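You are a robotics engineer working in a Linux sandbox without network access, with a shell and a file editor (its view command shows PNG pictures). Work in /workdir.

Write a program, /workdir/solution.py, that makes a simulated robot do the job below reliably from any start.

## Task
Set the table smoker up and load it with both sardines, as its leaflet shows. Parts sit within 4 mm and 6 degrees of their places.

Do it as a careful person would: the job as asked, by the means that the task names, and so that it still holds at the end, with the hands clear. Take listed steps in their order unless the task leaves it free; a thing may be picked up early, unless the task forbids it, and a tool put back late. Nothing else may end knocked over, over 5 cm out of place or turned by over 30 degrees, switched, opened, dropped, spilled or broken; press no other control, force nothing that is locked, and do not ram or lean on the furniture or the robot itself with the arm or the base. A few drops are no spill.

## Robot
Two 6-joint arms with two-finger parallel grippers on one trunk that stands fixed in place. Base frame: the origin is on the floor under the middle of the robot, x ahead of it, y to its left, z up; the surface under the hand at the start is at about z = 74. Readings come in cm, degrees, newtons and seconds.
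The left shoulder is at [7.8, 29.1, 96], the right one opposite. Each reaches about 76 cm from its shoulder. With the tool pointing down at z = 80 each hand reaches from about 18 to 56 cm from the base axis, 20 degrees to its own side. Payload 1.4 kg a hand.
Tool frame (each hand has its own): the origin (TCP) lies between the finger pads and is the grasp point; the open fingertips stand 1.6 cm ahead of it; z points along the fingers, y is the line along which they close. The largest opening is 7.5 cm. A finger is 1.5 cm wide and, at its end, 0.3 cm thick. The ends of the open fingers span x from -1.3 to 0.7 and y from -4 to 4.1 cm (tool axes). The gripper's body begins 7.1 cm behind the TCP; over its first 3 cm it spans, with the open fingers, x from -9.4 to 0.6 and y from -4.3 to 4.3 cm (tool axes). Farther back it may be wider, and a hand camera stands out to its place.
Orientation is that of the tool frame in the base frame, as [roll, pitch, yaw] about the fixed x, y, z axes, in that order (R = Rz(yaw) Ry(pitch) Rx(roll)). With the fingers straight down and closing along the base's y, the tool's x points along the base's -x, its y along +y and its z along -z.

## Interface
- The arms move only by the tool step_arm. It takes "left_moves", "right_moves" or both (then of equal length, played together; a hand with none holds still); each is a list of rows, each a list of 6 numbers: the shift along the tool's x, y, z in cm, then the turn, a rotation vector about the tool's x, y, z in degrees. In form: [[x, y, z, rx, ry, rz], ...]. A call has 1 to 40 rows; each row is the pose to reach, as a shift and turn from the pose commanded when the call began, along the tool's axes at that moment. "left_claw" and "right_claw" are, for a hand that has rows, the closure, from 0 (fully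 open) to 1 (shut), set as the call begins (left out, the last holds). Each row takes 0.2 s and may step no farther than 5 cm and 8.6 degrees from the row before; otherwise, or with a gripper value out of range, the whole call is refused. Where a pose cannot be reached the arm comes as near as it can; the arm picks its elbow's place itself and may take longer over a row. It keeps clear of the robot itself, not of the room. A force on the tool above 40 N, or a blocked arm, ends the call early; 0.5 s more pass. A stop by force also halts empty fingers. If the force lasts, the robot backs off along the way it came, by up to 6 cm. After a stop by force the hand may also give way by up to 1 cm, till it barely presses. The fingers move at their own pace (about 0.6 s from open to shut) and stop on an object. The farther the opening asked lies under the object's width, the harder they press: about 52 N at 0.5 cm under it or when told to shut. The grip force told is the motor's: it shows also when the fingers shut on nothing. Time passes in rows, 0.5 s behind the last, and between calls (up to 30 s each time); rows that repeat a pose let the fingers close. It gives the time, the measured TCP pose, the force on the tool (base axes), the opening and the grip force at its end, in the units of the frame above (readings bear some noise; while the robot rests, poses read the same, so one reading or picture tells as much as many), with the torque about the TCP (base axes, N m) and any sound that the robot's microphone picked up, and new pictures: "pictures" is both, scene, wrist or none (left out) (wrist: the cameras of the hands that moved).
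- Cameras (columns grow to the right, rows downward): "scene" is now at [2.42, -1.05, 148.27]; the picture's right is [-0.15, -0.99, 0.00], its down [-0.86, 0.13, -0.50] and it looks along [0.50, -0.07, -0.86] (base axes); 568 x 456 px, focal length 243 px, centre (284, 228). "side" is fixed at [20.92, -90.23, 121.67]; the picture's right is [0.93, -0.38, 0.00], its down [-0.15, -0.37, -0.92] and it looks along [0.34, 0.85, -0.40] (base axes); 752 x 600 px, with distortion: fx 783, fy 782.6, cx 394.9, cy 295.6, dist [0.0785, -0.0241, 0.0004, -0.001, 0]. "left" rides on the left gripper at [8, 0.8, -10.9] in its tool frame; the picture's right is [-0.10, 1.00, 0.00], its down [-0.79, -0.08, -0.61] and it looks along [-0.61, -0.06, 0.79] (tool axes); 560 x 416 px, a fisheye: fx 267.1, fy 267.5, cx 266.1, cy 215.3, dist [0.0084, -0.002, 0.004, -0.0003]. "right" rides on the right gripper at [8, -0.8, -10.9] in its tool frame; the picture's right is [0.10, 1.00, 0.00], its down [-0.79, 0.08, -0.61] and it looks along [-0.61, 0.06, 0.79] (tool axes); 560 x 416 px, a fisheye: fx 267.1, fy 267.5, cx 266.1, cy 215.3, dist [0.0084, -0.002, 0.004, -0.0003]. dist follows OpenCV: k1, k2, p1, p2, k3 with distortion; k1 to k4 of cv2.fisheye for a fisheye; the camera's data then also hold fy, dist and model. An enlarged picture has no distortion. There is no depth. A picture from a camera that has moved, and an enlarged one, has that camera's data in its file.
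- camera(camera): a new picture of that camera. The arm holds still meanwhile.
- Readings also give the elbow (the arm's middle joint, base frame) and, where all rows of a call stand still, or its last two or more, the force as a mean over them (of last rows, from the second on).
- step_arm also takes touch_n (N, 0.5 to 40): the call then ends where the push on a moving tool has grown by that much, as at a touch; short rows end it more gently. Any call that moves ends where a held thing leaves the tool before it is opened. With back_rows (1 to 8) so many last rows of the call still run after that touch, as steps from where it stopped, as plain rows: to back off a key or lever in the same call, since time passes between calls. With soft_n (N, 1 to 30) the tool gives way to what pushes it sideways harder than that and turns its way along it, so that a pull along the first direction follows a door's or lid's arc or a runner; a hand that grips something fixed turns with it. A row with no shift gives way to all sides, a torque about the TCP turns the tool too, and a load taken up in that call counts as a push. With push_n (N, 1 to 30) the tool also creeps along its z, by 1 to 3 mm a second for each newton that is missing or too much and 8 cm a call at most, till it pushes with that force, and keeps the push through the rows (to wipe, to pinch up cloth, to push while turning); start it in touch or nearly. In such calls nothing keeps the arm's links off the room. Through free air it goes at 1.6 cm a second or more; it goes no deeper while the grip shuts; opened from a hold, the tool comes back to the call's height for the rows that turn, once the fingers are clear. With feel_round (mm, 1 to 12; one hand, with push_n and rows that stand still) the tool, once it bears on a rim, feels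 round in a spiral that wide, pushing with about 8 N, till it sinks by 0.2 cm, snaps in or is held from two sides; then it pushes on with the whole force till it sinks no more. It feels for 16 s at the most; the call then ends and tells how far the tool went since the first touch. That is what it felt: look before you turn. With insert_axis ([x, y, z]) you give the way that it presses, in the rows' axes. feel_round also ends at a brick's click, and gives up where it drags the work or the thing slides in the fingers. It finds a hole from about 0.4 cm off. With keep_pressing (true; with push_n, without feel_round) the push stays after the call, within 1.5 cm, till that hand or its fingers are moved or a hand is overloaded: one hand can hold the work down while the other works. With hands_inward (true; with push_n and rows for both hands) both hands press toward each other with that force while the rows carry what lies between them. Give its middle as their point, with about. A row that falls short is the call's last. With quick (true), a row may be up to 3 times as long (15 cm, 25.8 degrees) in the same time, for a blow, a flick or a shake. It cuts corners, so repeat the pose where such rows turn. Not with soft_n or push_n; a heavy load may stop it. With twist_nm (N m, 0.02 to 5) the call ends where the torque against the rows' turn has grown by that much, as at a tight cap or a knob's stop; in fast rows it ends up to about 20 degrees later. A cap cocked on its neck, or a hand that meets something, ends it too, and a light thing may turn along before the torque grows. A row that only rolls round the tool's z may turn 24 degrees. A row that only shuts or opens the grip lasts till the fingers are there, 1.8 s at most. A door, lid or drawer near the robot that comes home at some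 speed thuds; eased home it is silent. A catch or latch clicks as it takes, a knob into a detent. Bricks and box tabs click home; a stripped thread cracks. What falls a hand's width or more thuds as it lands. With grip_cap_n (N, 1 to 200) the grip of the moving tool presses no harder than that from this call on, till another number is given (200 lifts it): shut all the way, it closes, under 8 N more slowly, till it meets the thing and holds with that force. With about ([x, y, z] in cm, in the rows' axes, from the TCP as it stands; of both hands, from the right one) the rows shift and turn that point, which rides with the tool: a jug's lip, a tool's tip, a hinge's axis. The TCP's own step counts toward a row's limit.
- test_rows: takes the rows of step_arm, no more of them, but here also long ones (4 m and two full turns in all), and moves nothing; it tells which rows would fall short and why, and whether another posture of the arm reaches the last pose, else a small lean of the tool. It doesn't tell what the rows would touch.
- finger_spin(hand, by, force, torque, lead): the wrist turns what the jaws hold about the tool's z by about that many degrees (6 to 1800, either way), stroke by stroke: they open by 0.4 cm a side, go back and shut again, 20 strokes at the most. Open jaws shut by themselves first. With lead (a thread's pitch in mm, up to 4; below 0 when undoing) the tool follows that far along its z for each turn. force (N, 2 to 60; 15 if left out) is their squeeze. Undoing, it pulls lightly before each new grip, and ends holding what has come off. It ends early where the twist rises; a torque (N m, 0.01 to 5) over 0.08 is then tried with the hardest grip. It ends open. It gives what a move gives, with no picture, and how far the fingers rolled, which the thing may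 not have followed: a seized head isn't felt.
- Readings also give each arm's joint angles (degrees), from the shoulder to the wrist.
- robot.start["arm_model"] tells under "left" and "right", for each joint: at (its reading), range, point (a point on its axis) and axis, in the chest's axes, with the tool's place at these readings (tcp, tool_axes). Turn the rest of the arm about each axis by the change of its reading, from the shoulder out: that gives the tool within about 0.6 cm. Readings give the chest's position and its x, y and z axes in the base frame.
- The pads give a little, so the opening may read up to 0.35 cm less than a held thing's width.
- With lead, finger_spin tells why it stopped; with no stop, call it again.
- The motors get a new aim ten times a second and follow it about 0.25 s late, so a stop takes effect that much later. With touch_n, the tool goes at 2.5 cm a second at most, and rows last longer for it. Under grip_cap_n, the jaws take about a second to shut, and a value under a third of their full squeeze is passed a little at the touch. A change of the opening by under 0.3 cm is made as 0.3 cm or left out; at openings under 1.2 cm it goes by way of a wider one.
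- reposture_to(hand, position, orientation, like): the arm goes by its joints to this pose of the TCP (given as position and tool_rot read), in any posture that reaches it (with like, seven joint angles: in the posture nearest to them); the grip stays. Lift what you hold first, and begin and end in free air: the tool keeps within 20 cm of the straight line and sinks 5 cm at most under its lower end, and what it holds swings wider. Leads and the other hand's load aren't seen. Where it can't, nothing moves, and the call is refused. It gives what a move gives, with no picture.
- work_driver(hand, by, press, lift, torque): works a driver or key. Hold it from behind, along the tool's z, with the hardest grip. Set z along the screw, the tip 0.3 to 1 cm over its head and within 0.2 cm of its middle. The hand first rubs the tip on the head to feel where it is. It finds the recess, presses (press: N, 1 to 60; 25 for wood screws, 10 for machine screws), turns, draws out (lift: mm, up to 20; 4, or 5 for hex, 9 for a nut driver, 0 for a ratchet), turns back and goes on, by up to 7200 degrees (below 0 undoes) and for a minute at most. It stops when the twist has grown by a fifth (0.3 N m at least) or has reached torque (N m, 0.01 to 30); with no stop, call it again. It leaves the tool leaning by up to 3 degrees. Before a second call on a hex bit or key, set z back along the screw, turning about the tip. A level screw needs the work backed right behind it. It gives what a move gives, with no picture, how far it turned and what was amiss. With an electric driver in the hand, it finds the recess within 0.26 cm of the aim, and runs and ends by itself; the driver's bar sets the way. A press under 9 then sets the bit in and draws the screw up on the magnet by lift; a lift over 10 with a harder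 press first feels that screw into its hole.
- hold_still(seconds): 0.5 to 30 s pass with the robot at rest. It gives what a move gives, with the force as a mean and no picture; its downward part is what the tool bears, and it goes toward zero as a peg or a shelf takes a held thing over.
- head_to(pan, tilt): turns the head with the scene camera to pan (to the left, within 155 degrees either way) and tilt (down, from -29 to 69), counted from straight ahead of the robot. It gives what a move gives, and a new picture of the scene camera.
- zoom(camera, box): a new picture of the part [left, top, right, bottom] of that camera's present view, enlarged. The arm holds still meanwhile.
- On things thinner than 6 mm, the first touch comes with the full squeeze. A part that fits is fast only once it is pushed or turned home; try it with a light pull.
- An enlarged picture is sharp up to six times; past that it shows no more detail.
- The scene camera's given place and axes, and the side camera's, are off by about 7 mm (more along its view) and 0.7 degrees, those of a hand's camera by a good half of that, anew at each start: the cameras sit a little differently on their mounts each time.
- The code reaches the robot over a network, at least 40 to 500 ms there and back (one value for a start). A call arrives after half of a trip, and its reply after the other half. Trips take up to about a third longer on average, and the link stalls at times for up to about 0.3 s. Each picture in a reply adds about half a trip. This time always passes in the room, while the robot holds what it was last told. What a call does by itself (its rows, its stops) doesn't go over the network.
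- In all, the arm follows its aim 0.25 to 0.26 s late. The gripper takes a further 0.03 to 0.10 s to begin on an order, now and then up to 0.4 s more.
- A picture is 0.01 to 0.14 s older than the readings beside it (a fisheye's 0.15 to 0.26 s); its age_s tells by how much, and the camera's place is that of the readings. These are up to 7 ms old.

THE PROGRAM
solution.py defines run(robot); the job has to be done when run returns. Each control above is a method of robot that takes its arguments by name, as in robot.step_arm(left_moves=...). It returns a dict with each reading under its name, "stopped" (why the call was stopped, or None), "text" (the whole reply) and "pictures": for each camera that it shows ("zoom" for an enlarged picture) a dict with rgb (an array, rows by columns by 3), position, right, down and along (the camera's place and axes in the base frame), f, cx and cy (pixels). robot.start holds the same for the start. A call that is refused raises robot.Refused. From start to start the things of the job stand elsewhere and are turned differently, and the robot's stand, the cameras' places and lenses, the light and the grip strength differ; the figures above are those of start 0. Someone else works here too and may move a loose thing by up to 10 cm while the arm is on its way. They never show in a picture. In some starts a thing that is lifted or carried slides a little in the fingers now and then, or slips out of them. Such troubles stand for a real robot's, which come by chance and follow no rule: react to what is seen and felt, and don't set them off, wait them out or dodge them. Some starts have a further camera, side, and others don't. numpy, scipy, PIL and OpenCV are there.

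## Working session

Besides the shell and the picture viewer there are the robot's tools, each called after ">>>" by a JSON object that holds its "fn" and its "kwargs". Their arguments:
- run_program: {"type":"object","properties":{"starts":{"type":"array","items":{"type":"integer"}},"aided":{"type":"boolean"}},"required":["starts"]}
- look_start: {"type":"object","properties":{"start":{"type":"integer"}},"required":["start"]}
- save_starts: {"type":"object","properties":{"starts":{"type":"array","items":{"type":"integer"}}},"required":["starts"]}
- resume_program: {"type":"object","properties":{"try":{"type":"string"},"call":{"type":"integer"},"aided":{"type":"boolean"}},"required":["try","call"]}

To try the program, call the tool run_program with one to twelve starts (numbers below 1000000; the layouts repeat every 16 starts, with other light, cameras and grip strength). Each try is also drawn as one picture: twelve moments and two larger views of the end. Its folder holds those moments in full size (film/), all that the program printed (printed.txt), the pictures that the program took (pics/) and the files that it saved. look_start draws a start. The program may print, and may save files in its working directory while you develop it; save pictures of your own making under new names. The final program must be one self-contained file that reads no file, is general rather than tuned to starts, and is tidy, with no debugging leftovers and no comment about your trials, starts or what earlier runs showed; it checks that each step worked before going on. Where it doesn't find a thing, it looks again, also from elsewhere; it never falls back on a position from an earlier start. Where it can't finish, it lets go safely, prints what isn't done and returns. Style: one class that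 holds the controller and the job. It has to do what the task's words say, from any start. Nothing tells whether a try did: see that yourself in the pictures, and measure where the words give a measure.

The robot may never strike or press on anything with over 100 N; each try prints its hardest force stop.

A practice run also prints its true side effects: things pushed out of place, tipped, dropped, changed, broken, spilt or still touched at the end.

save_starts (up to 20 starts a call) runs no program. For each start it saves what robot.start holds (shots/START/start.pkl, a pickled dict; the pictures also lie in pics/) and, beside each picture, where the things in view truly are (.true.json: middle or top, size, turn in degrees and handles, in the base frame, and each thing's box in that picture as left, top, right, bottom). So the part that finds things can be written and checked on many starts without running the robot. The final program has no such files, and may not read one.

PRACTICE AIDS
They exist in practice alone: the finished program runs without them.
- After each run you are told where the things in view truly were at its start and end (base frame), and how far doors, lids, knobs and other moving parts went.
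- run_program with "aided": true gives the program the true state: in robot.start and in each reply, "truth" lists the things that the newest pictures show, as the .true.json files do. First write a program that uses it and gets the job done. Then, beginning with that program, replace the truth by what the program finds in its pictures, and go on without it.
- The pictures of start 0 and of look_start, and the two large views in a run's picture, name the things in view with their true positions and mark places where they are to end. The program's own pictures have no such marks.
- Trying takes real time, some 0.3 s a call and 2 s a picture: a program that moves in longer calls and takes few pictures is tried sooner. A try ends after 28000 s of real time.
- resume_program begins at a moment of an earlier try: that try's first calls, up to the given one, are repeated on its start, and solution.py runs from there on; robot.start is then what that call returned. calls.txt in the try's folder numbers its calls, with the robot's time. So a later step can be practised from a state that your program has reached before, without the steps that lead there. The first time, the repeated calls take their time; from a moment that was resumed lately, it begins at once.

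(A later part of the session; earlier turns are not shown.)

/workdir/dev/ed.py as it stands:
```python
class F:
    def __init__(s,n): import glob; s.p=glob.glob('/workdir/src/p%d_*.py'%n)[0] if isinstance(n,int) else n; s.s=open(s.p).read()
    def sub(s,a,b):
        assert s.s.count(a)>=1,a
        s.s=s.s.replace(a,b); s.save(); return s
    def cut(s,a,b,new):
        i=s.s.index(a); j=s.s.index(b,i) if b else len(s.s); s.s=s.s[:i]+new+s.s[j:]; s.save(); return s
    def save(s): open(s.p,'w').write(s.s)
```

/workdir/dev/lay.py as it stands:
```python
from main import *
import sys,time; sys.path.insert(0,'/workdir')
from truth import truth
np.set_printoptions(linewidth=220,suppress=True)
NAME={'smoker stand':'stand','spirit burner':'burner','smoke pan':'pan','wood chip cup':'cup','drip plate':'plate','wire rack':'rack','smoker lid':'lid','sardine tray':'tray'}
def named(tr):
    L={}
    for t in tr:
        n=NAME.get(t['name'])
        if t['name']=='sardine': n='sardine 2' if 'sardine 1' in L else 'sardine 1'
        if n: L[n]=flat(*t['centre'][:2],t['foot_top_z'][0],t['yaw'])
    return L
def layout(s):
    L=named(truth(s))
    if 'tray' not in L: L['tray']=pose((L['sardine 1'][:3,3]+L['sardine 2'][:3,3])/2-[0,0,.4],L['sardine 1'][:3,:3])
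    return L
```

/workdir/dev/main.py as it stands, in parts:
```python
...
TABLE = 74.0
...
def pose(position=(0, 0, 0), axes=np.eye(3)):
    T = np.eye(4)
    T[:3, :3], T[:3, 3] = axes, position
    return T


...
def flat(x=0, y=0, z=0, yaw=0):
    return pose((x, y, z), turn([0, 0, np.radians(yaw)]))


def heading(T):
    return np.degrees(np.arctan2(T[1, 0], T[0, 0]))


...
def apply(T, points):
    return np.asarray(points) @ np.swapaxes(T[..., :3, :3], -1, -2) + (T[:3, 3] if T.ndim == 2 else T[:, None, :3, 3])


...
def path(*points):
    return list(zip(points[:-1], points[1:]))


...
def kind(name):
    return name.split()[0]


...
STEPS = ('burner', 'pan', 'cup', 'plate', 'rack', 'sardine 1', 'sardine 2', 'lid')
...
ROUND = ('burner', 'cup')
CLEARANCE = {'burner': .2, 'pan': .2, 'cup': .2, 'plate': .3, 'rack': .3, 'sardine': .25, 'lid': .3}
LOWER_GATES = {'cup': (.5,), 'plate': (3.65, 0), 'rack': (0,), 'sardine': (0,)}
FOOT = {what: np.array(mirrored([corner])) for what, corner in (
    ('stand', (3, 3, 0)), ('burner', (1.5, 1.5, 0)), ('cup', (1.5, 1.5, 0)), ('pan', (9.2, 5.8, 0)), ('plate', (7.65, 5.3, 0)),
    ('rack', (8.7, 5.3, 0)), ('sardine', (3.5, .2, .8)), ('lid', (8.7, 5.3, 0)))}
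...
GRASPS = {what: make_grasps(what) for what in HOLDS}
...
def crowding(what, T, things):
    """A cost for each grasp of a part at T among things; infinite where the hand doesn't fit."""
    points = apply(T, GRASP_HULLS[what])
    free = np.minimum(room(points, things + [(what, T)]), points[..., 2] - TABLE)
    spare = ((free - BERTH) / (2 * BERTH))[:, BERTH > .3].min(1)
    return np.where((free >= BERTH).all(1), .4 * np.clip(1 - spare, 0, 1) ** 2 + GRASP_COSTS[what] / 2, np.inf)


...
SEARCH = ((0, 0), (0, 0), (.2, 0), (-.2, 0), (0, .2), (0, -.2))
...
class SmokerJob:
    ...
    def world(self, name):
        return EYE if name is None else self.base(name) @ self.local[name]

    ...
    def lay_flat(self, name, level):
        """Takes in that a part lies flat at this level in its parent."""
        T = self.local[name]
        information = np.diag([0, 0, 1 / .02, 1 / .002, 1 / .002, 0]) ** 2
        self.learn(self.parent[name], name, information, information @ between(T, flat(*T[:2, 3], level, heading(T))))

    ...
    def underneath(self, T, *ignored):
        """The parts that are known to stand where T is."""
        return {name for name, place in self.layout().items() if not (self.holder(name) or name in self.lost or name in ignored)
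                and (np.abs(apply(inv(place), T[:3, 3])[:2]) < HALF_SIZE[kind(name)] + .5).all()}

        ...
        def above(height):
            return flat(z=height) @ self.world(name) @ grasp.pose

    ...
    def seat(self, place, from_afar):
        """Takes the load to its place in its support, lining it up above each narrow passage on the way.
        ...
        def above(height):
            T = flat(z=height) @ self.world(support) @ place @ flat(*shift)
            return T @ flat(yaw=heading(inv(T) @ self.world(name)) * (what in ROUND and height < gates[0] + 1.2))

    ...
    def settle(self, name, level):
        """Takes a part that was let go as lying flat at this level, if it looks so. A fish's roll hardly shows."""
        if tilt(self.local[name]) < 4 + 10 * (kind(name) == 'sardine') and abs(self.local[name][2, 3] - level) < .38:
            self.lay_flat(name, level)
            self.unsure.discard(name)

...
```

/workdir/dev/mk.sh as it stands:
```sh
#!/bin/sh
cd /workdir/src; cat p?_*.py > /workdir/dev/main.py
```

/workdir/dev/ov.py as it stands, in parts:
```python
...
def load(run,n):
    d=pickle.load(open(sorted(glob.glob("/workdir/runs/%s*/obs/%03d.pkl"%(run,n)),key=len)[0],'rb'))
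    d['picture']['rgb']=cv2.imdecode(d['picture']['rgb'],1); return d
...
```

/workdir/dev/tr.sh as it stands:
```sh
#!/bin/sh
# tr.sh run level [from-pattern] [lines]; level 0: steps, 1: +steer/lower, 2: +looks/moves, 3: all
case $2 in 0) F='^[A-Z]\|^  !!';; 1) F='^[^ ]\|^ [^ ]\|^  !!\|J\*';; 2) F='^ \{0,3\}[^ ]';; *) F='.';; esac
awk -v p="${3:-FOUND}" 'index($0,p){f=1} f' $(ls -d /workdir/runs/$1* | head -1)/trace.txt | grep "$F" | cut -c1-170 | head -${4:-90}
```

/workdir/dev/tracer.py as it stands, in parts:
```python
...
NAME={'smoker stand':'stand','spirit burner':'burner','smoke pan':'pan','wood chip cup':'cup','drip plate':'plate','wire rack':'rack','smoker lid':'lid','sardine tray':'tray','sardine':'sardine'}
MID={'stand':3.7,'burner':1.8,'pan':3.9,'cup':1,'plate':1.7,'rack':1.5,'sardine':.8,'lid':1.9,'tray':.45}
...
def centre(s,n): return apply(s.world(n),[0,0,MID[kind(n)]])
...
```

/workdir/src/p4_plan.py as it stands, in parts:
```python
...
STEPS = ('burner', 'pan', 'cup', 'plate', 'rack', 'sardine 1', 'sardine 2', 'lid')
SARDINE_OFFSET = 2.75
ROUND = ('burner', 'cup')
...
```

```bash
cd /workdir/dev; export OMP_NUM_THREADS=1; cat > /tmp/e.py <<'EOF'
import sys; sys.path.insert(0,'/workdir/dev')
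from ed import F
F(4).cut("# Where each part belongs","STEPS = ",'''# Where each part belongs: on what and how high above that one's foot. On its way down it passes gates, narrow places
# that high above its seat (0: it is lined up once more before it lands), with this clearance. Its height, as the cameras
# tell it, may be off by slack.
Seat = namedtuple('Seat', 'support height gates clearance slack')
SEATS = {'burner': Seat('stand', .6, (.7,), .2, .38), 'pan': Seat('stand', 6.2, (1.2,), .2, .6),
         'cup': Seat('pan', .4, (7.4, .5), .2, .38), 'plate': Seat('pan', .4, (7.4, 3.65, 0), .3, .7),
         'rack': Seat('pan', 4.05, (3.75, 0), .3, .7), 'sardine': Seat('pan', 4.45, (3.35, 0), .25, .6),
         'lid': Seat('pan', 7.05, (.75,), .3, .38)}
''').cut("CLEARANCE = ","FOOT = ","").sub('''    seat = SEATS[kind(name)]
    return seat.entry - seat.height + 1''','''    return SEATS[kind(name)].gates[0] + 1''')
f=F(5)
f.sub('''        (support, height, entry), clearance, foot = SEATS[what], CLEARANCE[what], FOOT[what]
        gates, shift = (entry - height, *LOWER_GATES.get(what, ())), (0, 0)
        bottom, deep_enough = (0, gates[-1] / 2 + .05) if gates[-1] else (.12, 1.2)
''','''        (support, _, gates, clearance, _), foot, shift = SEATS[what], FOOT[what], (0, 0)
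        bottom, deep_enough = (0, .7 * gates[-1]) if gates[-1] else (.12, 1.2)
''')
f.sub("for allowed, shift in zip((.18, .2, .24, .3, .3, .3), SEARCH):","for attempt, shift in enumerate(SEARCH):")
f.sub("above(0), allowed):","above(0), .18 + .03 * attempt):")
f.sub("if heights().max() > deep_enough + .3:","if heights().max() > 2:")
f.sub("(0, .2), (0, -.2))","(0, .2), (0, -.2), (0, 0))")
f.sub('''            support, level, _ = SEATS[kind(name)]
''','''            support, level, _, _, slack = SEATS[kind(name)]
''').sub("self.settle(name, level)\n","self.settle(name, level, slack)\n").sub("self.underneath(self.world(name))))","self.underneath(self.world(name))), .6)")
f.cut("    def settle(","    def to_do",'''    def settle(self, name, level, slack):
        """Takes a part that was let go as lying flat at this level, if it looks so."""
        foot = FOOT[kind(name)]
        heights = apply(self.local[name], foot)[:, 2] - foot[:, 2] - level
        if np.ptp(heights) < (.25 if kind(name) in ROUND else .55) and abs(heights.mean()) < slack:
            self.lay_flat(name, level)
            self.unsure.discard(name)

''')
f.sub("(sideways, .38, 5.5, 4.5)","(sideways, SEATS[kind(name)].slack, 5.5, 4.5)")
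EOF
python3 /tmp/e.py; sh mk.sh; grep -n "entry\|CLEARANCE\|LOWER_GATES" main.py tracer.py; python3 st2.py 5; grep -h "SEATED" ../runs/017*/trace.txt | awk '{print $1,$2}' | sort | uniq -c;  grep -h "SEATED sardine" ../runs/017*/trace.txt
```

```text
main.py:1082:        found.sort(key=lambda entry: -entry[0].share)
5 (52 5 -82) bu:l20/0.1 <4.9> [ r35 n11>42 -9 8] pa:l20/0.1 cu:r10/0.5 pl:r10/0.0 ra:r0/0.4 sa:r10/0.0 sa:r10/0.6 li:l30/0.6 8s
      8 SEATED burner
      8 SEATED cup
      4 SEATED lid
      8 SEATED pan
      8 SEATED plate
      7 SEATED rack
      9 SEATED sardine
SEATED sardine 1 [.12 .00 .01 2.18] true [-0.1 -2.6 -0.0 -2.0 0.0] err[-.01 -.04 .07 -.18]
SEATED sardine 2 [.16 .00 .05 .29] true [-0.0 2.6 -0.0 0.0 0.0] err[-.07 .03 .03 -.29]
SEATED sardine 1 [.19 .00 .07 .05] true [-0.1 -2.5 -0.0 0.0 0.0] err[-.01 -.02 .06 .05]
SEATED sardine 2 [.14 .04 .15 .80] true [0.1 2.5 -0.0 -1.0 0.0] err[-.04 .07 .08 .20]
SEATED sardine 1 [.09 .00 .06 .54] true [0.0 -2.6 -0.0 0.0 0.0] err[-.08 -.06 .06 .54]
SEATED sardine 2 [.10 .00 .11 .09] true [0.1 2.6 -0.0 0.0 0.0] err[-.14 .03 .03 -.09]
SEATED sardine 1 [.19 .01 .07 .28] true [-0.1 -2.7 -0.0 0.0 0.0] err[-.07 .06 .07 .28]
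SEATED sardine 2 [.04 .04 .18 .14] true [0.0 2.6 -0.0 0.0 0.0] err[-.07 .14 .09 .14]
SEATED sardine 1 [.13 .04 .09 .61] true [0.1 -2.9 -0.0 -1.0 0.0] err[-.06 .00 .03 .39]
```

```bash
cd /workdir/dev; for r in 13 12; do sh tr.sh 017_start$r 2 "SEAT sardine 1 far" 70 | grep -v "  move\|  grip" | cut -c1-125 | grep -v "^   #[0-9]* s  *$" | head -19; done
```

```text
SEAT sardine 1 far [50.4 -5.5 84.7] strain 0.0
   #191 r sar1*67 pan*65 [.01 -.01 -.07][0.4 0.3 0.2] 
   #192 s pan*87 sta*82 sar1*62 [.18 -.03 -.14][-0.3 0.4 -0.1] err[.01 .09 .14]0.1
   #193 r sar1*65 pan*70 [.00 -.00 -.01][0.1 0.1 0.1] 
   #194 s pan*84 sta*83 sar1*70 [.04 -.03 -.04][-0.2 0.1 0.0] err[-.03 .12 .20]-0.0
   #195 r sar1*62 pan*72 [-.00 .00 -.00][0.0 -0.0 0.0] 
   #196 s pan*83 sta*83 sar1*85 [.02 -.01 -.02][-0.2 0.0 -0.0] err[-.04 .05 .12]0.2
 steer sardine 1 1 [-.04 .10] side 0.12 z[-.10 -.08]
 lower sardine 1 0.7 5 [.22 .16] side 0.27 z[-.37 -.02] F [-6 -2 1]
   #197 r sar1*74 pan*80 [.01 -.02 .03][0.1 0.3 0.3] 
   #198 s pan*82 sta*84 sar1*76 [.04 .01 -.02][-0.2 0.0 -0.0] err[-.09 .02 .16]-0.2
 steer sardine 1 2 [-.04 -.05] side 0.07 z[-.26 -.14]
 lower sardine 1 0.1 1 [.12 .07] side 0.14 z[-.01 .18] F [-5 -1 0]
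   #199 r sar1*76 pan*79 [.01 -.02 .01][-0.3 0.0 0.1] 
   #200 s pan*82 sta*83 sar1*83 [.01 .01 -.00][-0.3 -0.1 0.2] err[-.08 -.02 .14]-0.3
   #201 r sar1*84 [.07 .03 .03][-0.0 -0.1 -0.2] 
   #204 s pan*81 sta*84 sar1*85 [-.01 .00 .02][1.2 0.3 -0.1] err[.01 -.03 .06]0.0
   #205 s sar1*88 pan*81 sta*84 [-.01 .01 -.00][0.0 0.0 0.0] err[-.01 -.02 .06]0.1
SEATED sardine 1 [.19 .00 .07 .05] true [-0.1 -2.5 -0.0 0.0 0.0] err[-.01 -.02 .06 .05]
SEAT sardine 1 far [52.3 -9.8 84.7] strain 0.0
   #249 r sar1*52 pan*57 [.00 .01 -.02][0.0 0.1 0.1] 
   #250 s pan*86 sta*76 sar1J*69 handJ* [-.52 -.17 .29][-5.3 -0.1 -0.4] err[-.06 -.35 -.20]0.1
   #251 r sar1*54 lid 14 pan*49 [.05 -.19 .05][-0.8 0.9 1.1] 
   #252 s pan*86 sta*77 [.11 .02 -.04][0.4 0.4 -0.2] err[-.04 -.04 .06]0.9
   #253 r sar1*49 lid 11 pan*66 [-.01 .02 -.04][-0.0 -0.0 -0.0] 
   #254 s pan*86 sta*79 [.11 -.10 -.10][0.5 0.1 0.1] err[.06 .10 .01]0.4
 steer sardine 1 2 [.13 .09] side 0.18 z[-.25 -.18]
 lower sardine 1 0.7 9 [-.06 -.01] side 0.07 z[.06 .22] F [-3 -2 1]
   #255 r sar1*79 pan*78 [-.05 .02 -.01][0.1 -0.9 -0.7] 
   #256 s pan*86 sta*80 [.07 -.03 -.05][0.1 0.2 -0.1] err[.11 .11 .05]-0.3
   #257 r sar1*87 pan*75 [-.02 -.00 -.00][0.0 -0.2 -0.3] 
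   #258 s pan*87 sta*81 [.04 -.02 -.02][0.1 0.1 -0.0] err[.09 .06 .07]-0.3
 steer sardine 1 2 [-.02 -.04] side 0.05 z[-.21 .03]
 lower sardine 1 0.1 1 [.14 .17] side 0.23 z[-.16 -.03] F [-5 0 -1]
   #259 r sar1*79 pan*71 [-.00 -.00 .00][-0.0 -0.1 -0.2] 
   #260 s pan*86 sta*78 [-.04 .02 .02][-0.1 -0.1 -0.0] err[-.12 .08 .12]0.5
   #261 r sar1*74 pan*71 [-.00 -.01 -.00][-0.1 -0.1 -0.2] 
   #262 s pan*86 sta*78 [.04 -.01 -.02][0.1 0.1 -0.1] err[.03 .06 .09]-0.1
```

```bash
cd /workdir/dev; export OMP_NUM_THREADS=1; grep -h -A30 "^PICK sardine" ../runs/017*/trace.txt | grep "grip .* 0.0" | awk '{printf "%s ",$5}'; echo; python3 - <<'EOF'
from main import *
import main
for off in (2.75,2.8,2.85):
    T=flat(0,off,TABLE+4.45); th=[('pan',flat(z=TABLE)),('rack',flat(z=TABLE+4.05))]
    c=crowding('sardine',T,th)
    print(off,[(-round(np.degrees(np.arcsin(g.pose[2,0]))),round(heading(g.pose))) for g,v in zip(GRASPS['sardine'],c) if v<np.inf and g.centre[0]==-1.2])
EOF
```

```text
2.6 4.29 2.62 2.59 2.66 2.62 2.66 4.32 2.58 2.58 2.67 
2.75 [(-5, 0), (0, 0), (5, 0), (10, 0), (15, 0), (20, 0), (25, 0), (30, 0), (-5, 180), (0, 180), (5, 180), (10, 180), (15, 180), (20, 180), (25, 180), (30, 180)]
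2.8 [(-5, 0), (0, 0), (5, 0), (10, 0), (15, 0), (20, 0), (25, 0), (30, 0), (-5, 180), (0, 180), (5, 180), (10, 180), (15, 180), (20, 180), (25, 180), (30, 180)]
2.85 [(0, 0), (5, 0), (10, 0), (15, 0), (20, 0), (25, 0), (30, 0), (0, 180), (5, 180), (10, 180), (15, 180), (20, 180), (25, 180), (30, 180)]
```

```bash
cd /workdir/dev; sed -i 's/SARDINE_OFFSET = 2.75/SARDINE_OFFSET = 2.82/' ../src/p4_plan.py; sh mk.sh; python3 -c "import tracer"
```

```text
(no output)
```

>>> {"fn": "run_program", "kwargs": {"starts": [11,26,5,4,24,18,17,19], "aided": true}}

```text
start 11: the program ran to its end; ended at 1385 s after 704 calls; force stops 0; side effects: none; picture: runs/018_start11/film.png
truly, at the start (base frame, cm): smoker stand middle [62.3, -0.5, 77.7], turned -87.0 degrees; spirit burner middle [46.4, -11.7, 75.8], turned -91.0 degrees; smoke pan middle [54.7, 23.9, 77.9], turned -93.0 degrees; wood chip cup middle [37.2, -12.9, 75.0], turned -75.0 degrees; drip plate middle [61.6, -24.4, 75.7], turned -89.0 degrees; wire rack middle [39.7, -28.8, 75.5], turned -82.0 degrees; sardine middle [42.1, 1.9, 75.2], turned -84.0 degrees; sardine middle [47.6, 2.4, 75.2], turned -84.0 degrees; smoker lid middle [38.5, 22.5, 75.9], turned -83.0 degrees; sardine tray middle [44.8, 2.2, 74.4], turned -84.0 degrees; wall clamp middle [42.4, -48.3, 76.5], turned 0.0 degrees; end wall middle [47.2, -49.0, 78.5], turned -90.0 degrees
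truly, at the end (base frame, cm): smoker stand middle [54.7, -12.9, 77.7], turned -179.0 degrees; spirit burner middle [54.7, -13.0, 76.4], turned -113.0 degrees; smoke pan middle [54.7, -12.9, 84.1], turned 0.0 degrees; wood chip cup middle [54.7, -12.8, 81.6], turned -155.0 degrees; drip plate middle [54.9, -12.7, 82.3], turned 0.0 degrees; wire rack middle [54.9, -12.8, 85.7], turned 0.0 degrees; sardine middle [54.5, -15.5, 85.4], turned 0.0 degrees; sardine middle [54.7, -10.0, 85.4], turned 1.0 degrees; smoker lid middle [54.9, -12.9, 89.2], turned -180.0 degrees; wall clamp middle [42.4, -48.3, 76.5], turned 0.0 degrees; end wall middle [47.2, -49.0, 78.5], turned -90.0 degrees; wall clamp middle [42.4, -58.7, 76.5], turned 0.0 degrees; end wall middle [47.2, -58.0, 78.5], turned -90.0 degrees; long wall middle [52.0, -53.5, 78.5], turned -90.0 degrees; draining rack middle [49.6, -53.5, 75.0], turned -90.0 degrees; long wall middle [56.8, -53.5, 78.5], turned -90.0 degrees
done 8 looks 317 real 2087 [(177, 'put plate'), (473, 'put pan'), (963, 'put sardine 1'), (1130, 'put sardine 2'), (1379, 'The smoker is set up and loaded.')]

start 26: the program ran to its end; ended at 1217 s after 697 calls; force stops 0; side effects: none; picture: runs/018_start26/film.png
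truly, at the start (base frame, cm): smoker stand middle [59.7, -6.7, 77.7], turned -91.0 degrees; spirit burner middle [46.1, -17.8, 75.8], turned -91.0 degrees; smoke pan middle [59.8, 18.3, 77.9], turned -78.0 degrees; wood chip cup middle [37.5, -17.5, 75.0], turned -79.0 degrees; drip plate middle [57.5, -34.7, 75.7], turned -44.0 degrees; wire rack middle [38.7, -30.8, 75.5], turned -88.0 degrees; sardine middle [36.4, -2.8, 75.2], turned -95.0 degrees; sardine middle [42.0, -3.3, 75.2], turned -95.0 degrees; smoker lid middle [41.8, 17.8, 75.9], turned -104.0 degrees; sardine tray middle [39.2, -3.1, 74.4], turned -95.0 degrees
truly, at the end (base frame, cm): smoker stand middle [53.5, -17.0, 77.7], turned -18.0 degrees; spirit burner middle [53.6, -17.0, 76.4], turned 63.0 degrees; smoke pan middle [53.6, -17.0, 84.1], turned 162.0 degrees; wood chip cup middle [53.7, -17.0, 81.6], turned 4.0 degrees; drip plate middle [53.9, -16.9, 82.3], turned -18.0 degrees; wire rack middle [53.7, -17.2, 85.7], turned -18.0 degrees; sardine middle [52.8, -19.6, 85.4], turned 161.0 degrees; sardine middle [54.4, -14.3, 85.4], turned 160.0 degrees; smoker lid middle [53.7, -17.1, 89.2], turned 162.0 degrees; wall clamp middle [42.4, -53.3, 76.5], turned 0.0 degrees; end wall middle [47.2, -54.0, 78.5], turned -90.0 degrees; wall clamp middle [42.4, -63.7, 76.5], turned 0.0 degrees; end wall middle [47.2, -63.0, 78.5], turned -90.0 degrees; long wall middle [52.0, -58.5, 78.5], turned -90.0 degrees; draining rack middle [49.6, -58.5, 75.0], turned -90.0 degrees; long wall middle [56.8, -58.5, 78.5], turned -90.0 degrees
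done 8 looks 294 real 1841 [(195, 'pan is not where it was'), (245, 'put pan'), (484, 'reseat pan'), (997, 'reseat sardine 1'), (1212, 'The smoker is set up and loaded.')]

start 5: the program ran to its end; ended at 1072 s after 524 calls; force stops 0; side effects: none; picture: runs/018_start5/film.png
truly, at the start (base frame, cm): smoker stand middle [52.0, 5.3, 77.7], turned -82.0 degrees; spirit burner middle [37.8, -9.2, 75.8], turned 150.0 degrees; smoke pan middle [48.9, 29.2, 77.9], turned -88.0 degrees; wood chip cup middle [26.2, -4.3, 75.0], turned -155.0 degrees; drip plate middle [50.3, -24.8, 75.7], turned -22.0 degrees; wire rack middle [30.3, -25.1, 75.5], turned -5.0 degrees; sardine middle [30.1, 8.7, 75.2], turned -92.0 degrees; sardine middle [35.7, 8.6, 75.2], turned -92.0 degrees; smoker lid middle [29.2, 28.1, 75.9], turned -88.0 degrees; sardine tray middle [32.9, 8.7, 74.4], turned -92.0 degrees; wall clamp middle [32.4, -43.3, 76.5], turned 0.0 degrees; end wall middle [37.2, -44.0, 78.5], turned -90.0 degrees
truly, at the end (base frame, cm): smoker stand middle [44.2, -5.1, 77.7], turned -112.0 degrees; spirit burner middle [44.1, -5.1, 76.4], turned -172.0 degrees; smoke pan middle [44.3, -5.2, 84.1], turned -112.0 degrees; wood chip cup middle [44.2, -5.2, 81.6], turned 90.0 degrees; drip plate middle [44.5, -5.1, 82.3], turned 68.0 degrees; wire rack middle [44.4, -5.4, 85.7], turned -112.0 degrees; sardine middle [41.9, -4.3, 85.4], turned -112.0 degrees; sardine middle [47.2, -6.5, 85.4], turned -111.0 degrees; smoker lid middle [44.4, -5.3, 89.2], turned -112.0 degrees; wall clamp middle [32.4, -43.3, 76.5], turned 0.0 degrees; end wall middle [37.2, -44.0, 78.5], turned -90.0 degrees; long wall middle [42.0, -48.5, 78.5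], turned -90.0 degrees; wall clamp middle [32.4, -53.7, 76.5], turned 0.0 degrees; end wall middle [37.2, -53.0, 78.5], turned -90.0 degrees; draining rack middle [39.6, -48.5, 75.0], turned -90.0 degrees; long wall middle [46.8, -48.5, 78.5], turned -90.0 degrees
done 8 looks 230 real 1595 [(824, 'sardine 2 is not where it was'), (1064, 'The smoker is set up and loaded.')]

start 4: the program ran to its end; ended at 1096 s after 636 calls; force stops 0; side effects: none; picture: runs/018_start4/film.png
truly, at the start (base frame, cm): smoker stand middle [55.1, 2.7, 77.7], turned 179.0 degrees; spirit burner middle [46.9, -9.7, 75.8], turned -128.0 degrees; smoke pan middle [56.1, 24.6, 77.9], turned -89.0 degrees; wood chip cup middle [31.5, -12.7, 75.0], turned 39.0 degrees; drip plate middle [60.3, -26.1, 75.7], turned -94.0 degrees; wire rack middle [33.8, -30.1, 75.5], turned -100.0 degrees; sardine middle [30.8, 1.1, 75.2], turned -86.0 degrees; sardine middle [36.4, 1.5, 75.2], turned -86.0 degrees; smoker lid middle [40.0, 21.9, 75.9], turned -92.0 degrees; sardine tray middle [33.6, 1.3, 74.4], turned -86.0 degrees; wall clamp middle [37.4, -48.3, 76.5], turned 0.0 degrees; end wall middle [42.2, -49.0, 78.5], turned -90.0 degrees
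truly, at the end (base frame, cm): smoker stand middle [48.6, -6.0, 77.7], turned -106.0 degrees; spirit burner middle [48.5, -6.1, 76.4], turned -9.0 degrees; smoke pan middle [48.7, -6.1, 84.1], turned -106.0 degrees; wood chip cup middle [48.8, -6.1, 81.6], turned -54.0 degrees; drip plate middle [48.8, -6.1, 82.3], turned -105.0 degrees; wire rack middle [48.9, -6.1, 85.7], turned -106.0 degrees; sardine middle [51.6, -7.0, 85.4], turned -105.0 degrees; sardine middle [46.2, -5.3, 85.4], turned -106.0 degrees; smoker lid middle [48.7, -6.2, 89.2], turned -105.0 degrees; wall clamp middle [37.4, -48.3, 76.5], turned 0.0 degrees; end wall middle [42.2, -49.0, 78.5], turned -90.0 degrees; wall clamp middle [37.4, -58.7, 76.5], turned 0.0 degrees; end wall middle [42.2, -58.0, 78.5], turned -90.0 degrees; long wall middle [47.0, -53.5, 78.5], turned -90.0 degrees; draining rack middle [44.6, -53.5, 75.0], turned -90.0 degrees; long wall middle [51.8, -53.5, 78.5], turned -90.0 degrees
done 8 looks 267 real 1718 [(976, 'reseat sardine 2'), (1090, 'The smoker is set up and loaded.')]

start 24: the program ran to its end; ended at 1082 s after 639 calls; force stops 0; side effects: none; picture: runs/018_start24/film.png
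truly, at the start (base frame, cm): smoker stand middle [50.9, 3.8, 77.7], turned -94.0 degrees; spirit burner middle [35.7, -9.0, 75.8], turned -126.0 degrees; smoke pan middle [53.0, 26.9, 77.9], turned -93.0 degrees; wood chip cup middle [51.7, -12.7, 75.0], turned -82.0 degrees; drip plate middle [52.2, -23.5, 75.7], turned 6.0 degrees; wire rack middle [31.2, -26.6, 75.5], turned -120.0 degrees; sardine middle [29.1, 6.3, 75.2], turned -91.0 degrees; sardine middle [34.7, 6.2, 75.2], turned -91.0 degrees; smoker lid middle [36.8, 27.3, 75.9], turned -90.0 degrees; sardine tray middle [31.9, 6.2, 74.4], turned -91.0 degrees; wall clamp middle [32.4, -43.3, 76.5], turned 0.0 degrees
truly, at the end (base frame, cm): smoker stand middle [44.9, 2.3, 77.7], turned -95.0 degrees; spirit burner middle [44.9, 2.3, 76.4], turned -54.0 degrees; smoke pan middle [44.9, 2.2, 84.1], turned -95.0 degrees; wood chip cup middle [44.9, 2.3, 81.6], turned 159.0 degrees; drip plate middle [45.1, 2.2, 82.3], turned 86.0 degrees; wire rack middle [45.1, 2.1, 85.7], turned -95.0 degrees; sardine middle [48.0, 2.0, 85.4], turned -95.0 degrees; sardine middle [42.4, 2.3, 85.4], turned -94.0 degrees; smoker lid middle [44.8, 2.1, 89.2], turned -95.0 degrees; wall clamp middle [32.4, -43.3, 76.5], turned 0.0 degrees; end wall middle [37.2, -44.0, 78.5], turned -90.0 degrees; wall clamp middle [32.4, -53.7, 76.5], turned 0.0 degrees; long wall middle [42.0, -48.5, 78.5], turned -90.0 degrees; end wall middle [37.2, -53.0, 78.5], turned -90.0 degrees; draining rack middle [39.6, -48.5, 75.0], turned -90.0 degrees; long wall middle [46.8, -48.5, 78.5], turned -90.0 degrees
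done 8 looks 273 real 1724 [(298, 'fingers do not get round cup'), (594, 'reseat plate'), (766, 'reseat rack'), (1077, 'The smoker is set up and loaded.')]

start 18: the program ran to its end; ended at 1275 s after 753 calls; force stops 0; side effects: none; picture: runs/018_start18/film.png
truly, at the start (base frame, cm): smoker stand middle [50.1, -5.3, 77.7], turned 116.0 degrees; spirit burner middle [35.4, -12.3, 75.8], turned -86.0 degrees; smoke pan middle [45.0, 23.3, 77.9], turned -99.0 degrees; wood chip cup middle [27.3, -11.8, 75.0], turned -71.0 degrees; drip plate middle [52.0, -28.1, 75.7], turned -163.0 degrees; wire rack middle [31.6, -31.2, 75.5], turned -115.0 degrees; sardine middle [26.3, 1.8, 75.2], turned -90.0 degrees; sardine middle [31.9, 1.8, 75.2], turned -90.0 degrees; smoker lid middle [28.2, 21.9, 75.9], turned -84.0 degrees; sardine tray middle [29.1, 1.8, 74.4], turned -90.0 degrees
truly, at the end (base frame, cm): smoker stand middle [43.1, -5.9, 77.7], turned 86.0 degrees; spirit burner middle [43.0, -5.9, 76.4], turned -44.0 degrees; smoke pan middle [43.1, -6.0, 84.1], turned -94.0 degrees; wood chip cup middle [43.2, -6.0, 81.6], turned 179.0 degrees; drip plate middle [43.3, -5.9, 82.3], turned -94.0 degrees; wire rack middle [43.3, -5.9, 85.7], turned -94.0 degrees; sardine middle [40.4, -5.7, 85.4], turned -94.0 degrees; sardine middle [46.3, -6.2, 85.4], turned -93.0 degrees; smoker lid middle [43.2, -6.1, 89.2], turned -94.0 degrees; wall clamp middle [32.4, -48.3, 76.5], turned 0.0 degrees; end wall middle [37.2, -49.0, 78.5], turned -90.0 degrees; long wall middle [42.0, -53.5, 78.5], turned -90.0 degrees; end wall middle [37.2, -58.0, 78.5], turned -90.0 degrees; wall clamp middle [32.4, -58.7, 76.5], turned 0.0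 degrees; draining rack middle [39.6, -53.5, 75.0], turned -90.0 degrees; long wall middle [46.8, -53.5, 78.5], turned -90.0 degrees
done 8 looks 314 real 2016 [(136, 'right  7 (right hand): held thing left tool; c'), (178, 'left  8 (left hand): held thing left tool; com'), (520, 'pan is not where it was'), (532, 'put cup'), (710, 'reseat cup'), (1159, 'reseat sardine 2'), (1270, 'The smoker is set up and loaded.')]

start 17: the program ran to its end; ended at 916 s after 554 calls; force stops 0; side effects: none; picture: runs/018_start17/film.png
truly, at the start (base frame, cm): smoker stand middle [51.6, 5.2, 77.7], turned -83.0 degrees; spirit burner middle [38.2, -6.0, 75.8], turned -178.0 degrees; smoke pan middle [47.6, 28.9, 77.9], turned -88.0 degrees; wood chip cup middle [30.9, -6.2, 75.0], turned -163.0 degrees; drip plate middle [57.3, -21.0, 75.7], turned 109.0 degrees; wire rack middle [39.1, -19.8, 75.5], turned -176.0 degrees; sardine middle [27.9, 9.9, 75.2], turned -86.0 degrees; sardine middle [33.5, 10.3, 75.2], turned -86.0 degrees; smoker lid middle [28.1, 34.5, 75.9], turned -85.0 degrees; sardine tray middle [30.7, 10.1, 74.4], turned -86.0 degrees; wall clamp middle [32.4, -38.3, 76.5], turned 0.0 degrees; end wall middle [37.2, -39.0, 78.5], turned -90.0 degrees; long wall middle [42.0, -43.5, 78.5], turned -90.0 degrees
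truly, at the end (base frame, cm): smoker stand middle [44.4, -0.4, 77.7], turned -99.0 degrees; spirit burner middle [44.4, -0.3, 76.4], turned -111.0 degrees; smoke pan middle [44.5, -0.3, 84.1], turned -99.0 degrees; wood chip cup middle [44.6, -0.3, 81.6], turned 33.0 degrees; drip plate middle [44.7, -0.4, 82.3], turned 81.0 degrees; wire rack middle [44.7, -0.3, 85.7], turned -99.0 degrees; sardine middle [47.4, -0.7, 85.4], turned -97.0 degrees; sardine middle [41.9, 0.0, 85.4], turned -98.0 degrees; smoker lid middle [44.6, -0.4, 89.2], turned -99.0 degrees; wall clamp middle [32.4, -38.3, 76.5], turned 0.0 degrees; end wall middle [37.2, -39.0, 78.5], turned -90.0 degrees; wall clamp middle [32.4, -48.7, 76.5], turned 0.0 degrees; end wall middle [37.2, -48.0, 78.5], turned -90.0 degrees; long wall middle [42.0, -43.5, 78.5], turned -90.0 degrees; draining rack middle [39.6, -43.5, 75.0], turned -90.0 degrees; long wall middle [46.8, -43.5, 78.5], turned -90.0 degrees
done 8 looks 246 real 1572 [(911, 'The smoker is set up and loaded.')]

start 19: the program ran to its end; ended at 964 s after 641 calls; force stops 0; side effects: none; picture: runs/018_start19/film.png
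truly, at the start (base frame, cm): smoker stand middle [47.2, 4.9, 77.7], turned -94.0 degrees; spirit burner middle [48.2, -11.0, 75.8], turned 172.0 degrees; smoke pan middle [52.1, 30.2, 77.9], turned 82.0 degrees; wood chip cup middle [57.3, -15.6, 75.0], turned 163.0 degrees; drip plate middle [40.2, -23.9, 75.7], turned 94.0 degrees; wire rack middle [26.2, -21.5, 75.5], turned -98.0 degrees; sardine middle [28.1, -1.2, 75.2], turned -100.0 degrees; sardine middle [33.6, -2.2, 75.2], turned -100.0 degrees; smoker lid middle [34.4, 29.5, 75.9], turned 73.0 degrees; sardine tray middle [30.9, -1.7, 74.4], turned -100.0 degrees; wall clamp middle [32.4, -43.3, 76.5], turned 0.0 degrees; end wall middle [37.2, -44.0, 78.5], turned -90.0 degrees
truly, at the end (base frame, cm): smoker stand middle [47.3, 4.9, 77.7], turned -94.0 degrees; spirit burner middle [47.2, 4.9, 76.4], turned -118.0 degrees; smoke pan middle [47.2, 4.9, 84.1], turned 86.0 degrees; wood chip cup middle [47.2, 5.0, 81.6], turned 162.0 degrees; drip plate middle [47.3, 4.8, 82.3], turned 86.0 degrees; wire rack middle [47.4, 4.8, 85.7], turned -94.0 degrees; sardine middle [50.3, 4.6, 85.4], turned -95.0 degrees; sardine middle [44.6, 5.2, 85.4], turned -94.0 degrees; smoker lid middle [47.2, 4.8, 89.2], turned 86.0 degrees; wall clamp middle [32.4, -43.3, 76.5], turned 0.0 degrees; end wall middle [37.2, -44.0, 78.5], turned -90.0 degrees; wall clamp middle [32.4, -53.7, 76.5], turned 0.0 degrees; long wall middle [42.0, -48.5, 78.5], turned -90.0 degrees; end wall middle [37.2, -53.0, 78.5], turned -90.0 degrees; draining rack middle [39.6, -48.5, 75.0], turned -90.0 degrees; long wall middle [46.8, -48.5, 78.5], turned -90.0 degrees
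done 8 looks 265 real 1566 [(564, 'reseat plate'), (960, 'The smoker is set up and loaded.')]
```

```bash
cd /workdir; ls runs/018_start26 runs/018_start26/film; python3 -c "
from PIL import Image; print(Image.open('runs/018_start26/film.png').size)"; grep -h "SEATED sardine\|UNSEATED\|SEATED plate\|SEATED rack" runs/018*/trace.txt | cut -c1-100 | awk '{print}' | grep "UNS\|sardine"
```

```text
runs/018_start26:
calls.txt
film
film.png
moves.pkl
obs
pics
printed.txt
solution.py
tape.pkl
trace.txt

runs/018_start26/film:
00_0s.png
01_35s.png
02_77s.png
03_131s.png
04_204s.png
05_306s.png
06_420s.png
07_582s.png
08_803s.png
09_938s.png
10_1095s.png
11_1217s.png
(1280, 1000)
SEATED sardine 1 [.17 .01 .16 .01] true [-0.0 -2.7 -0.0 0.0 0.0] err[-.07 .03 .05 -.01]
SEATED sardine 2 [.16 .00 .17 .27] true [0.2 2.6 -0.0 0.0 0.0] err[-.09 .10 .06 -.27]
SEATED sardine 1 [.15 .01 .03 1.46] true [0.0 -2.6 -0.0 1.0 0.0] err[.04 -.04 .06 .46]
SEATED sardine 2 [.25 .00 .02 .93] true [-0.1 2.6 -0.0 1.0 0.0] err[-.02 .00 .04 -.07]
SEATED sardine 1 [.07 .02 .06 .32] true [0.0 -2.9 -0.0 1.0 0.0] err[-.05 .04 .04 -.68]
UNSEATED sardine 2 [.33 .00 .02 .23] true [0.0 2.4 -0.0 1.0 0.0] err[-.13 .11 .04 -.77]
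SEATED sardine 2 [.05 .04 .11 .25] true [0.1 2.7 -0.0 0.0 0.0] err[-.09 .07 .08 -.25]
UNSEATED plate [.32 .01 .10 .17] true [0.3 -0.2 0.0 0.0 0.0] err[.00 .08 .01 -.17]
SEATED sardine 1 [.13 .01 .05 .04] true [-0.1 -2.7 -0.0 0.0 0.0] err[-.03 -.13 .05 -.04]
SEATED sardine 2 [.11 .02 .07 .04] true [0.1 2.6 -0.0 0.0 0.0] err[-.03 .15 .06 -.04]
UNSEATED plate [.33 .01 .12 .32] true [0.3 -0.2 0.0 1.0 0.0] err[.02 .10 .02 -.68]
SEATED sardine 1 [.15 .00 .04 .03] true [0.0 -2.7 -0.0 0.0 0.0] err[-.10 .03 .07 -.03]
SEATED sardine 2 [.19 .01 .08 .38] true [-0.1 2.5 -0.0 1.0 0.0] err[-.01 .19 .04 -.62]
UNSEATED sardine 1 [.14 .01 .09 7.94] true [-0.1 -2.8 -0.0 -8.0 0.0] err[.07 .07 .05 .06]
SEATED sardine 1 [.11 .02 .01 .25] true [0.1 -2.6 -0.0 0.0 0.0] err[-.02 -.18 .05 .25]
SEATED sardine 2 [.14 .02 .11 1.17] true [-0.1 2.8 -0.0 -2.0 0.0] err[-.06 .04 .09 .83]
SEATED sardine 1 [.09 .00 .05 1.26] true [-0.0 -2.8 -0.0 1.0 0.0] err[-.07 .01 .07 .26]
UNSEATED sardine 2 [.31 .00 .08 .76] true [0.0 2.5 -0.0 1.0 0.0] err[-.05 .03 .03 -.24]
SEATED sardine 2 [.17 .03 .10 .27] true [0.1 2.6 -0.0 0.0 0.0] err[.01 .06 .06 .27]
SEATED sardine 1 [.14 .02 .07 .93] true [-0.1 -2.9 -0.0 1.0 0.0] err[.01 -.02 .04 -.07]
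SEATED sardine 2 [.21 .00 .04 .40] true [-0.1 2.6 -0.0 0.0 0.0] err[.03 .05 .04 .40]
```

View /workdir/runs/018_start26/film.png

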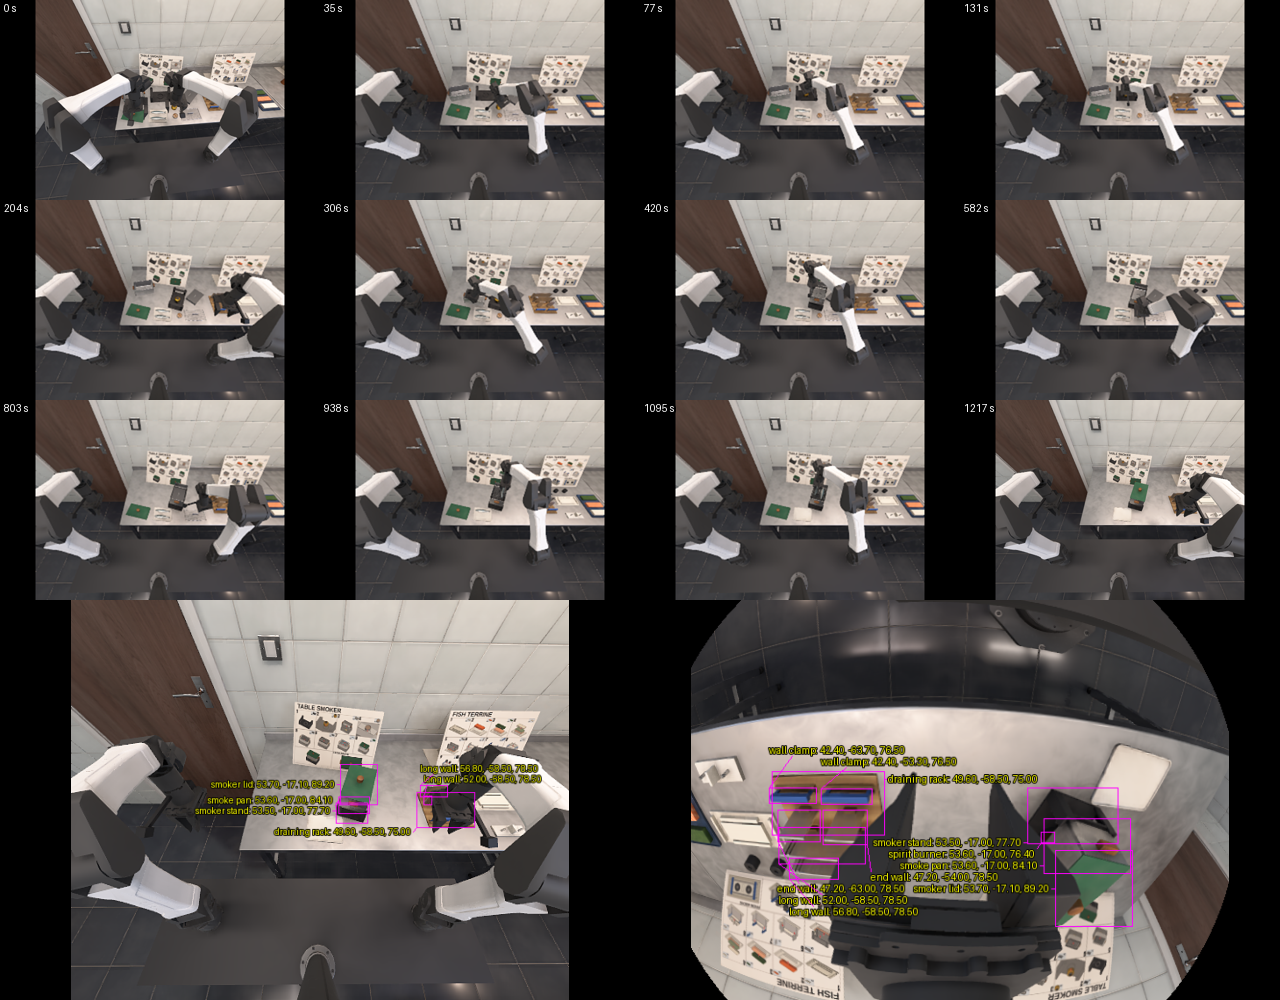

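```bash
cd /workdir/dev; export OMP_NUM_THREADS=1; cat > rel.py <<'EOF'
import sys,glob,pickle
from main import *
from tracer import NAME,MID
np.set_printoptions(precision=2,suppress=True,linewidth=200)
# true offset from the seat (world axes; x away from the robot) at the last picture in hand and the first after release
out={}
for r in sorted(sum((glob.glob('/workdir/runs/%s*'%a) for a in sys.argv[1:]),[])):
    tape=pickle.load(open(r+'/tape.pkl','rb'))[0]; last=None; pend=None
    def true(tr,name,near=None):
        c=[t for t in tr if NAME.get(t['name'])==kind(name)]; s=[t for t in tr if NAME.get(t['name'])==SEATS[kind(name)].support]
        if not c or not s: return None
        s=s[0]; D=[np.array(t['centre'])-s['centre']+[0,0,MID[SEATS[kind(name)].support]-MID[kind(name)]-SEATS[kind(name)].height] for t in c]
        return sorted(D,key=lambda d:np.linalg.norm(d-near) if near is not None else -d[2]*(abs(d[2])<3)+99*(abs(d[2])>=3))[0],s['yaw']
    for op,a,st in tape:
        if op=='observe':
            if pend and a[3] and a[0]=='scene':
                name,b,n=pend; t=true(a[3],name,b[0])
                if t: out.setdefault(kind(name),[]).append((r.split('start')[1],b[0],t[0],t[1])); pend=None
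            if a[0]=='scene' and a[3]: last=(a[3],a[1])
        if op=='put' and a[0] in STEPS and a[1] in('pan','stand') and last:
            pos=(a[2])[:3,3]; cands=[t for t in last[0] if NAME.get(t['name'])==kind(a[0])]
            b=true(last[0],a[0])
            if kind(a[0])=='sardine' and b:
                s=[t for t in last[0] if NAME.get(t['name'])=='pan'][0]
                d=pickle.load(open(r+'/obs/%03d.pkl'%last[1],'rb')); j=pickle.loads(d['state']); 
                w=(j['given']['scene']@j['local']['scene']); v=(w@d['after'][a[0]])[:3,3]-(w@d['after']['pan'])[:3,3]-[0,0,4.45]; b=true(last[0],a[0],v)
            if b: pend=(a[0],b,last[1])
for k,v in out.items():
    B=np.array([x[1] for x in v]); A=np.array([x[2] for x in v]); ok=np.abs(A[:,2])<.3
    if k=='sardine':
        u=np.array([flat(yaw=x[3])[:3,1] for x in v]); u*=np.sign((u*A).sum(1))[:,None]
        print(k,'outward before',(B*u).sum(1)[ok],'\n after',(A*u).sum(1)[ok],'\n z',B[ok,2]); continue
    print(k,ok.sum(),'before',B[ok].mean(0),B[ok].std(0),'after',A[ok].mean(0),A[ok].std(0),'shift',(A-B)[ok].mean(0),(A-B)[ok].std(0))
EOF
python3 rel.py 017 018
```

```text
burner 16 before [-0.04  0.01  0.09] [0.07 0.06 0.1 ] after [-0.05  0.01  0.  ] [0.07 0.06 0.  ] shift [-0.01  0.   -0.09] [0.05 0.   0.1 ]
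pan 16 before [ 0.11 -0.07  0.24] [0.12 0.08 0.09] after [ 0.06 -0.05 -0.  ] [0.07 0.06 0.  ] shift [-0.05  0.02 -0.24] [0.07 0.04 0.09]
cup 18 before [0.03 0.05 0.18] [0.13 0.07 0.08] after [0.02 0.03 0.  ] [0.09 0.06 0.  ] shift [-0.01 -0.02 -0.18] [0.1  0.07 0.08]
plate 26 before [0.32 0.02 0.06] [0.26 0.1  0.26] after [ 0.32  0.02 -0.09] [0.26 0.11 0.14] shift [ 0.   -0.01 -0.15] [0.03 0.03 0.14]
rack 18 before [ 0.05 -0.02  0.12] [0.12 0.14 0.11] after [ 0.02 -0.02 -0.05] [0.12 0.13 0.  ] shift [-0.03 -0.   -0.17] [0.04 0.03 0.11]
sardine outward before [2.62 2.81 2.64 2.77 2.83 2.74 2.82 2.72 2.88 2.8  2.8  2.93 2.81 2.91 2.81 2.71 2.81 3.11 2.91 2.9  2.88 2.82 2.94 2.91 2.79 2.62 2.86 2.79] 
 after [2.62 2.61 2.55 2.55 2.63 2.65 2.72 2.6  2.88 2.7  2.6  2.63 2.61 2.91 2.41 2.71 2.71 2.61 2.71 2.5  2.78 2.59 2.82 2.82 2.5  2.62 2.86 2.56] 
 z [ 0.05  0.05  0.05  0.05  0.05  0.25  0.05  0.15 -0.05  0.05  0.05  0.15  0.25  0.05  0.05 -0.05 -0.05 -0.05 -0.05 -0.05  0.35 -0.05  0.15  0.05  0.15 -0.05  0.05  0.25]
lid 12 before [ 0.05 -0.07  0.17] [0.08 0.07 0.08] after [ 0.05 -0.06  0.05] [0.08 0.06 0.  ] shift [ 0.    0.01 -0.12] [0.   0.03 0.08]
```

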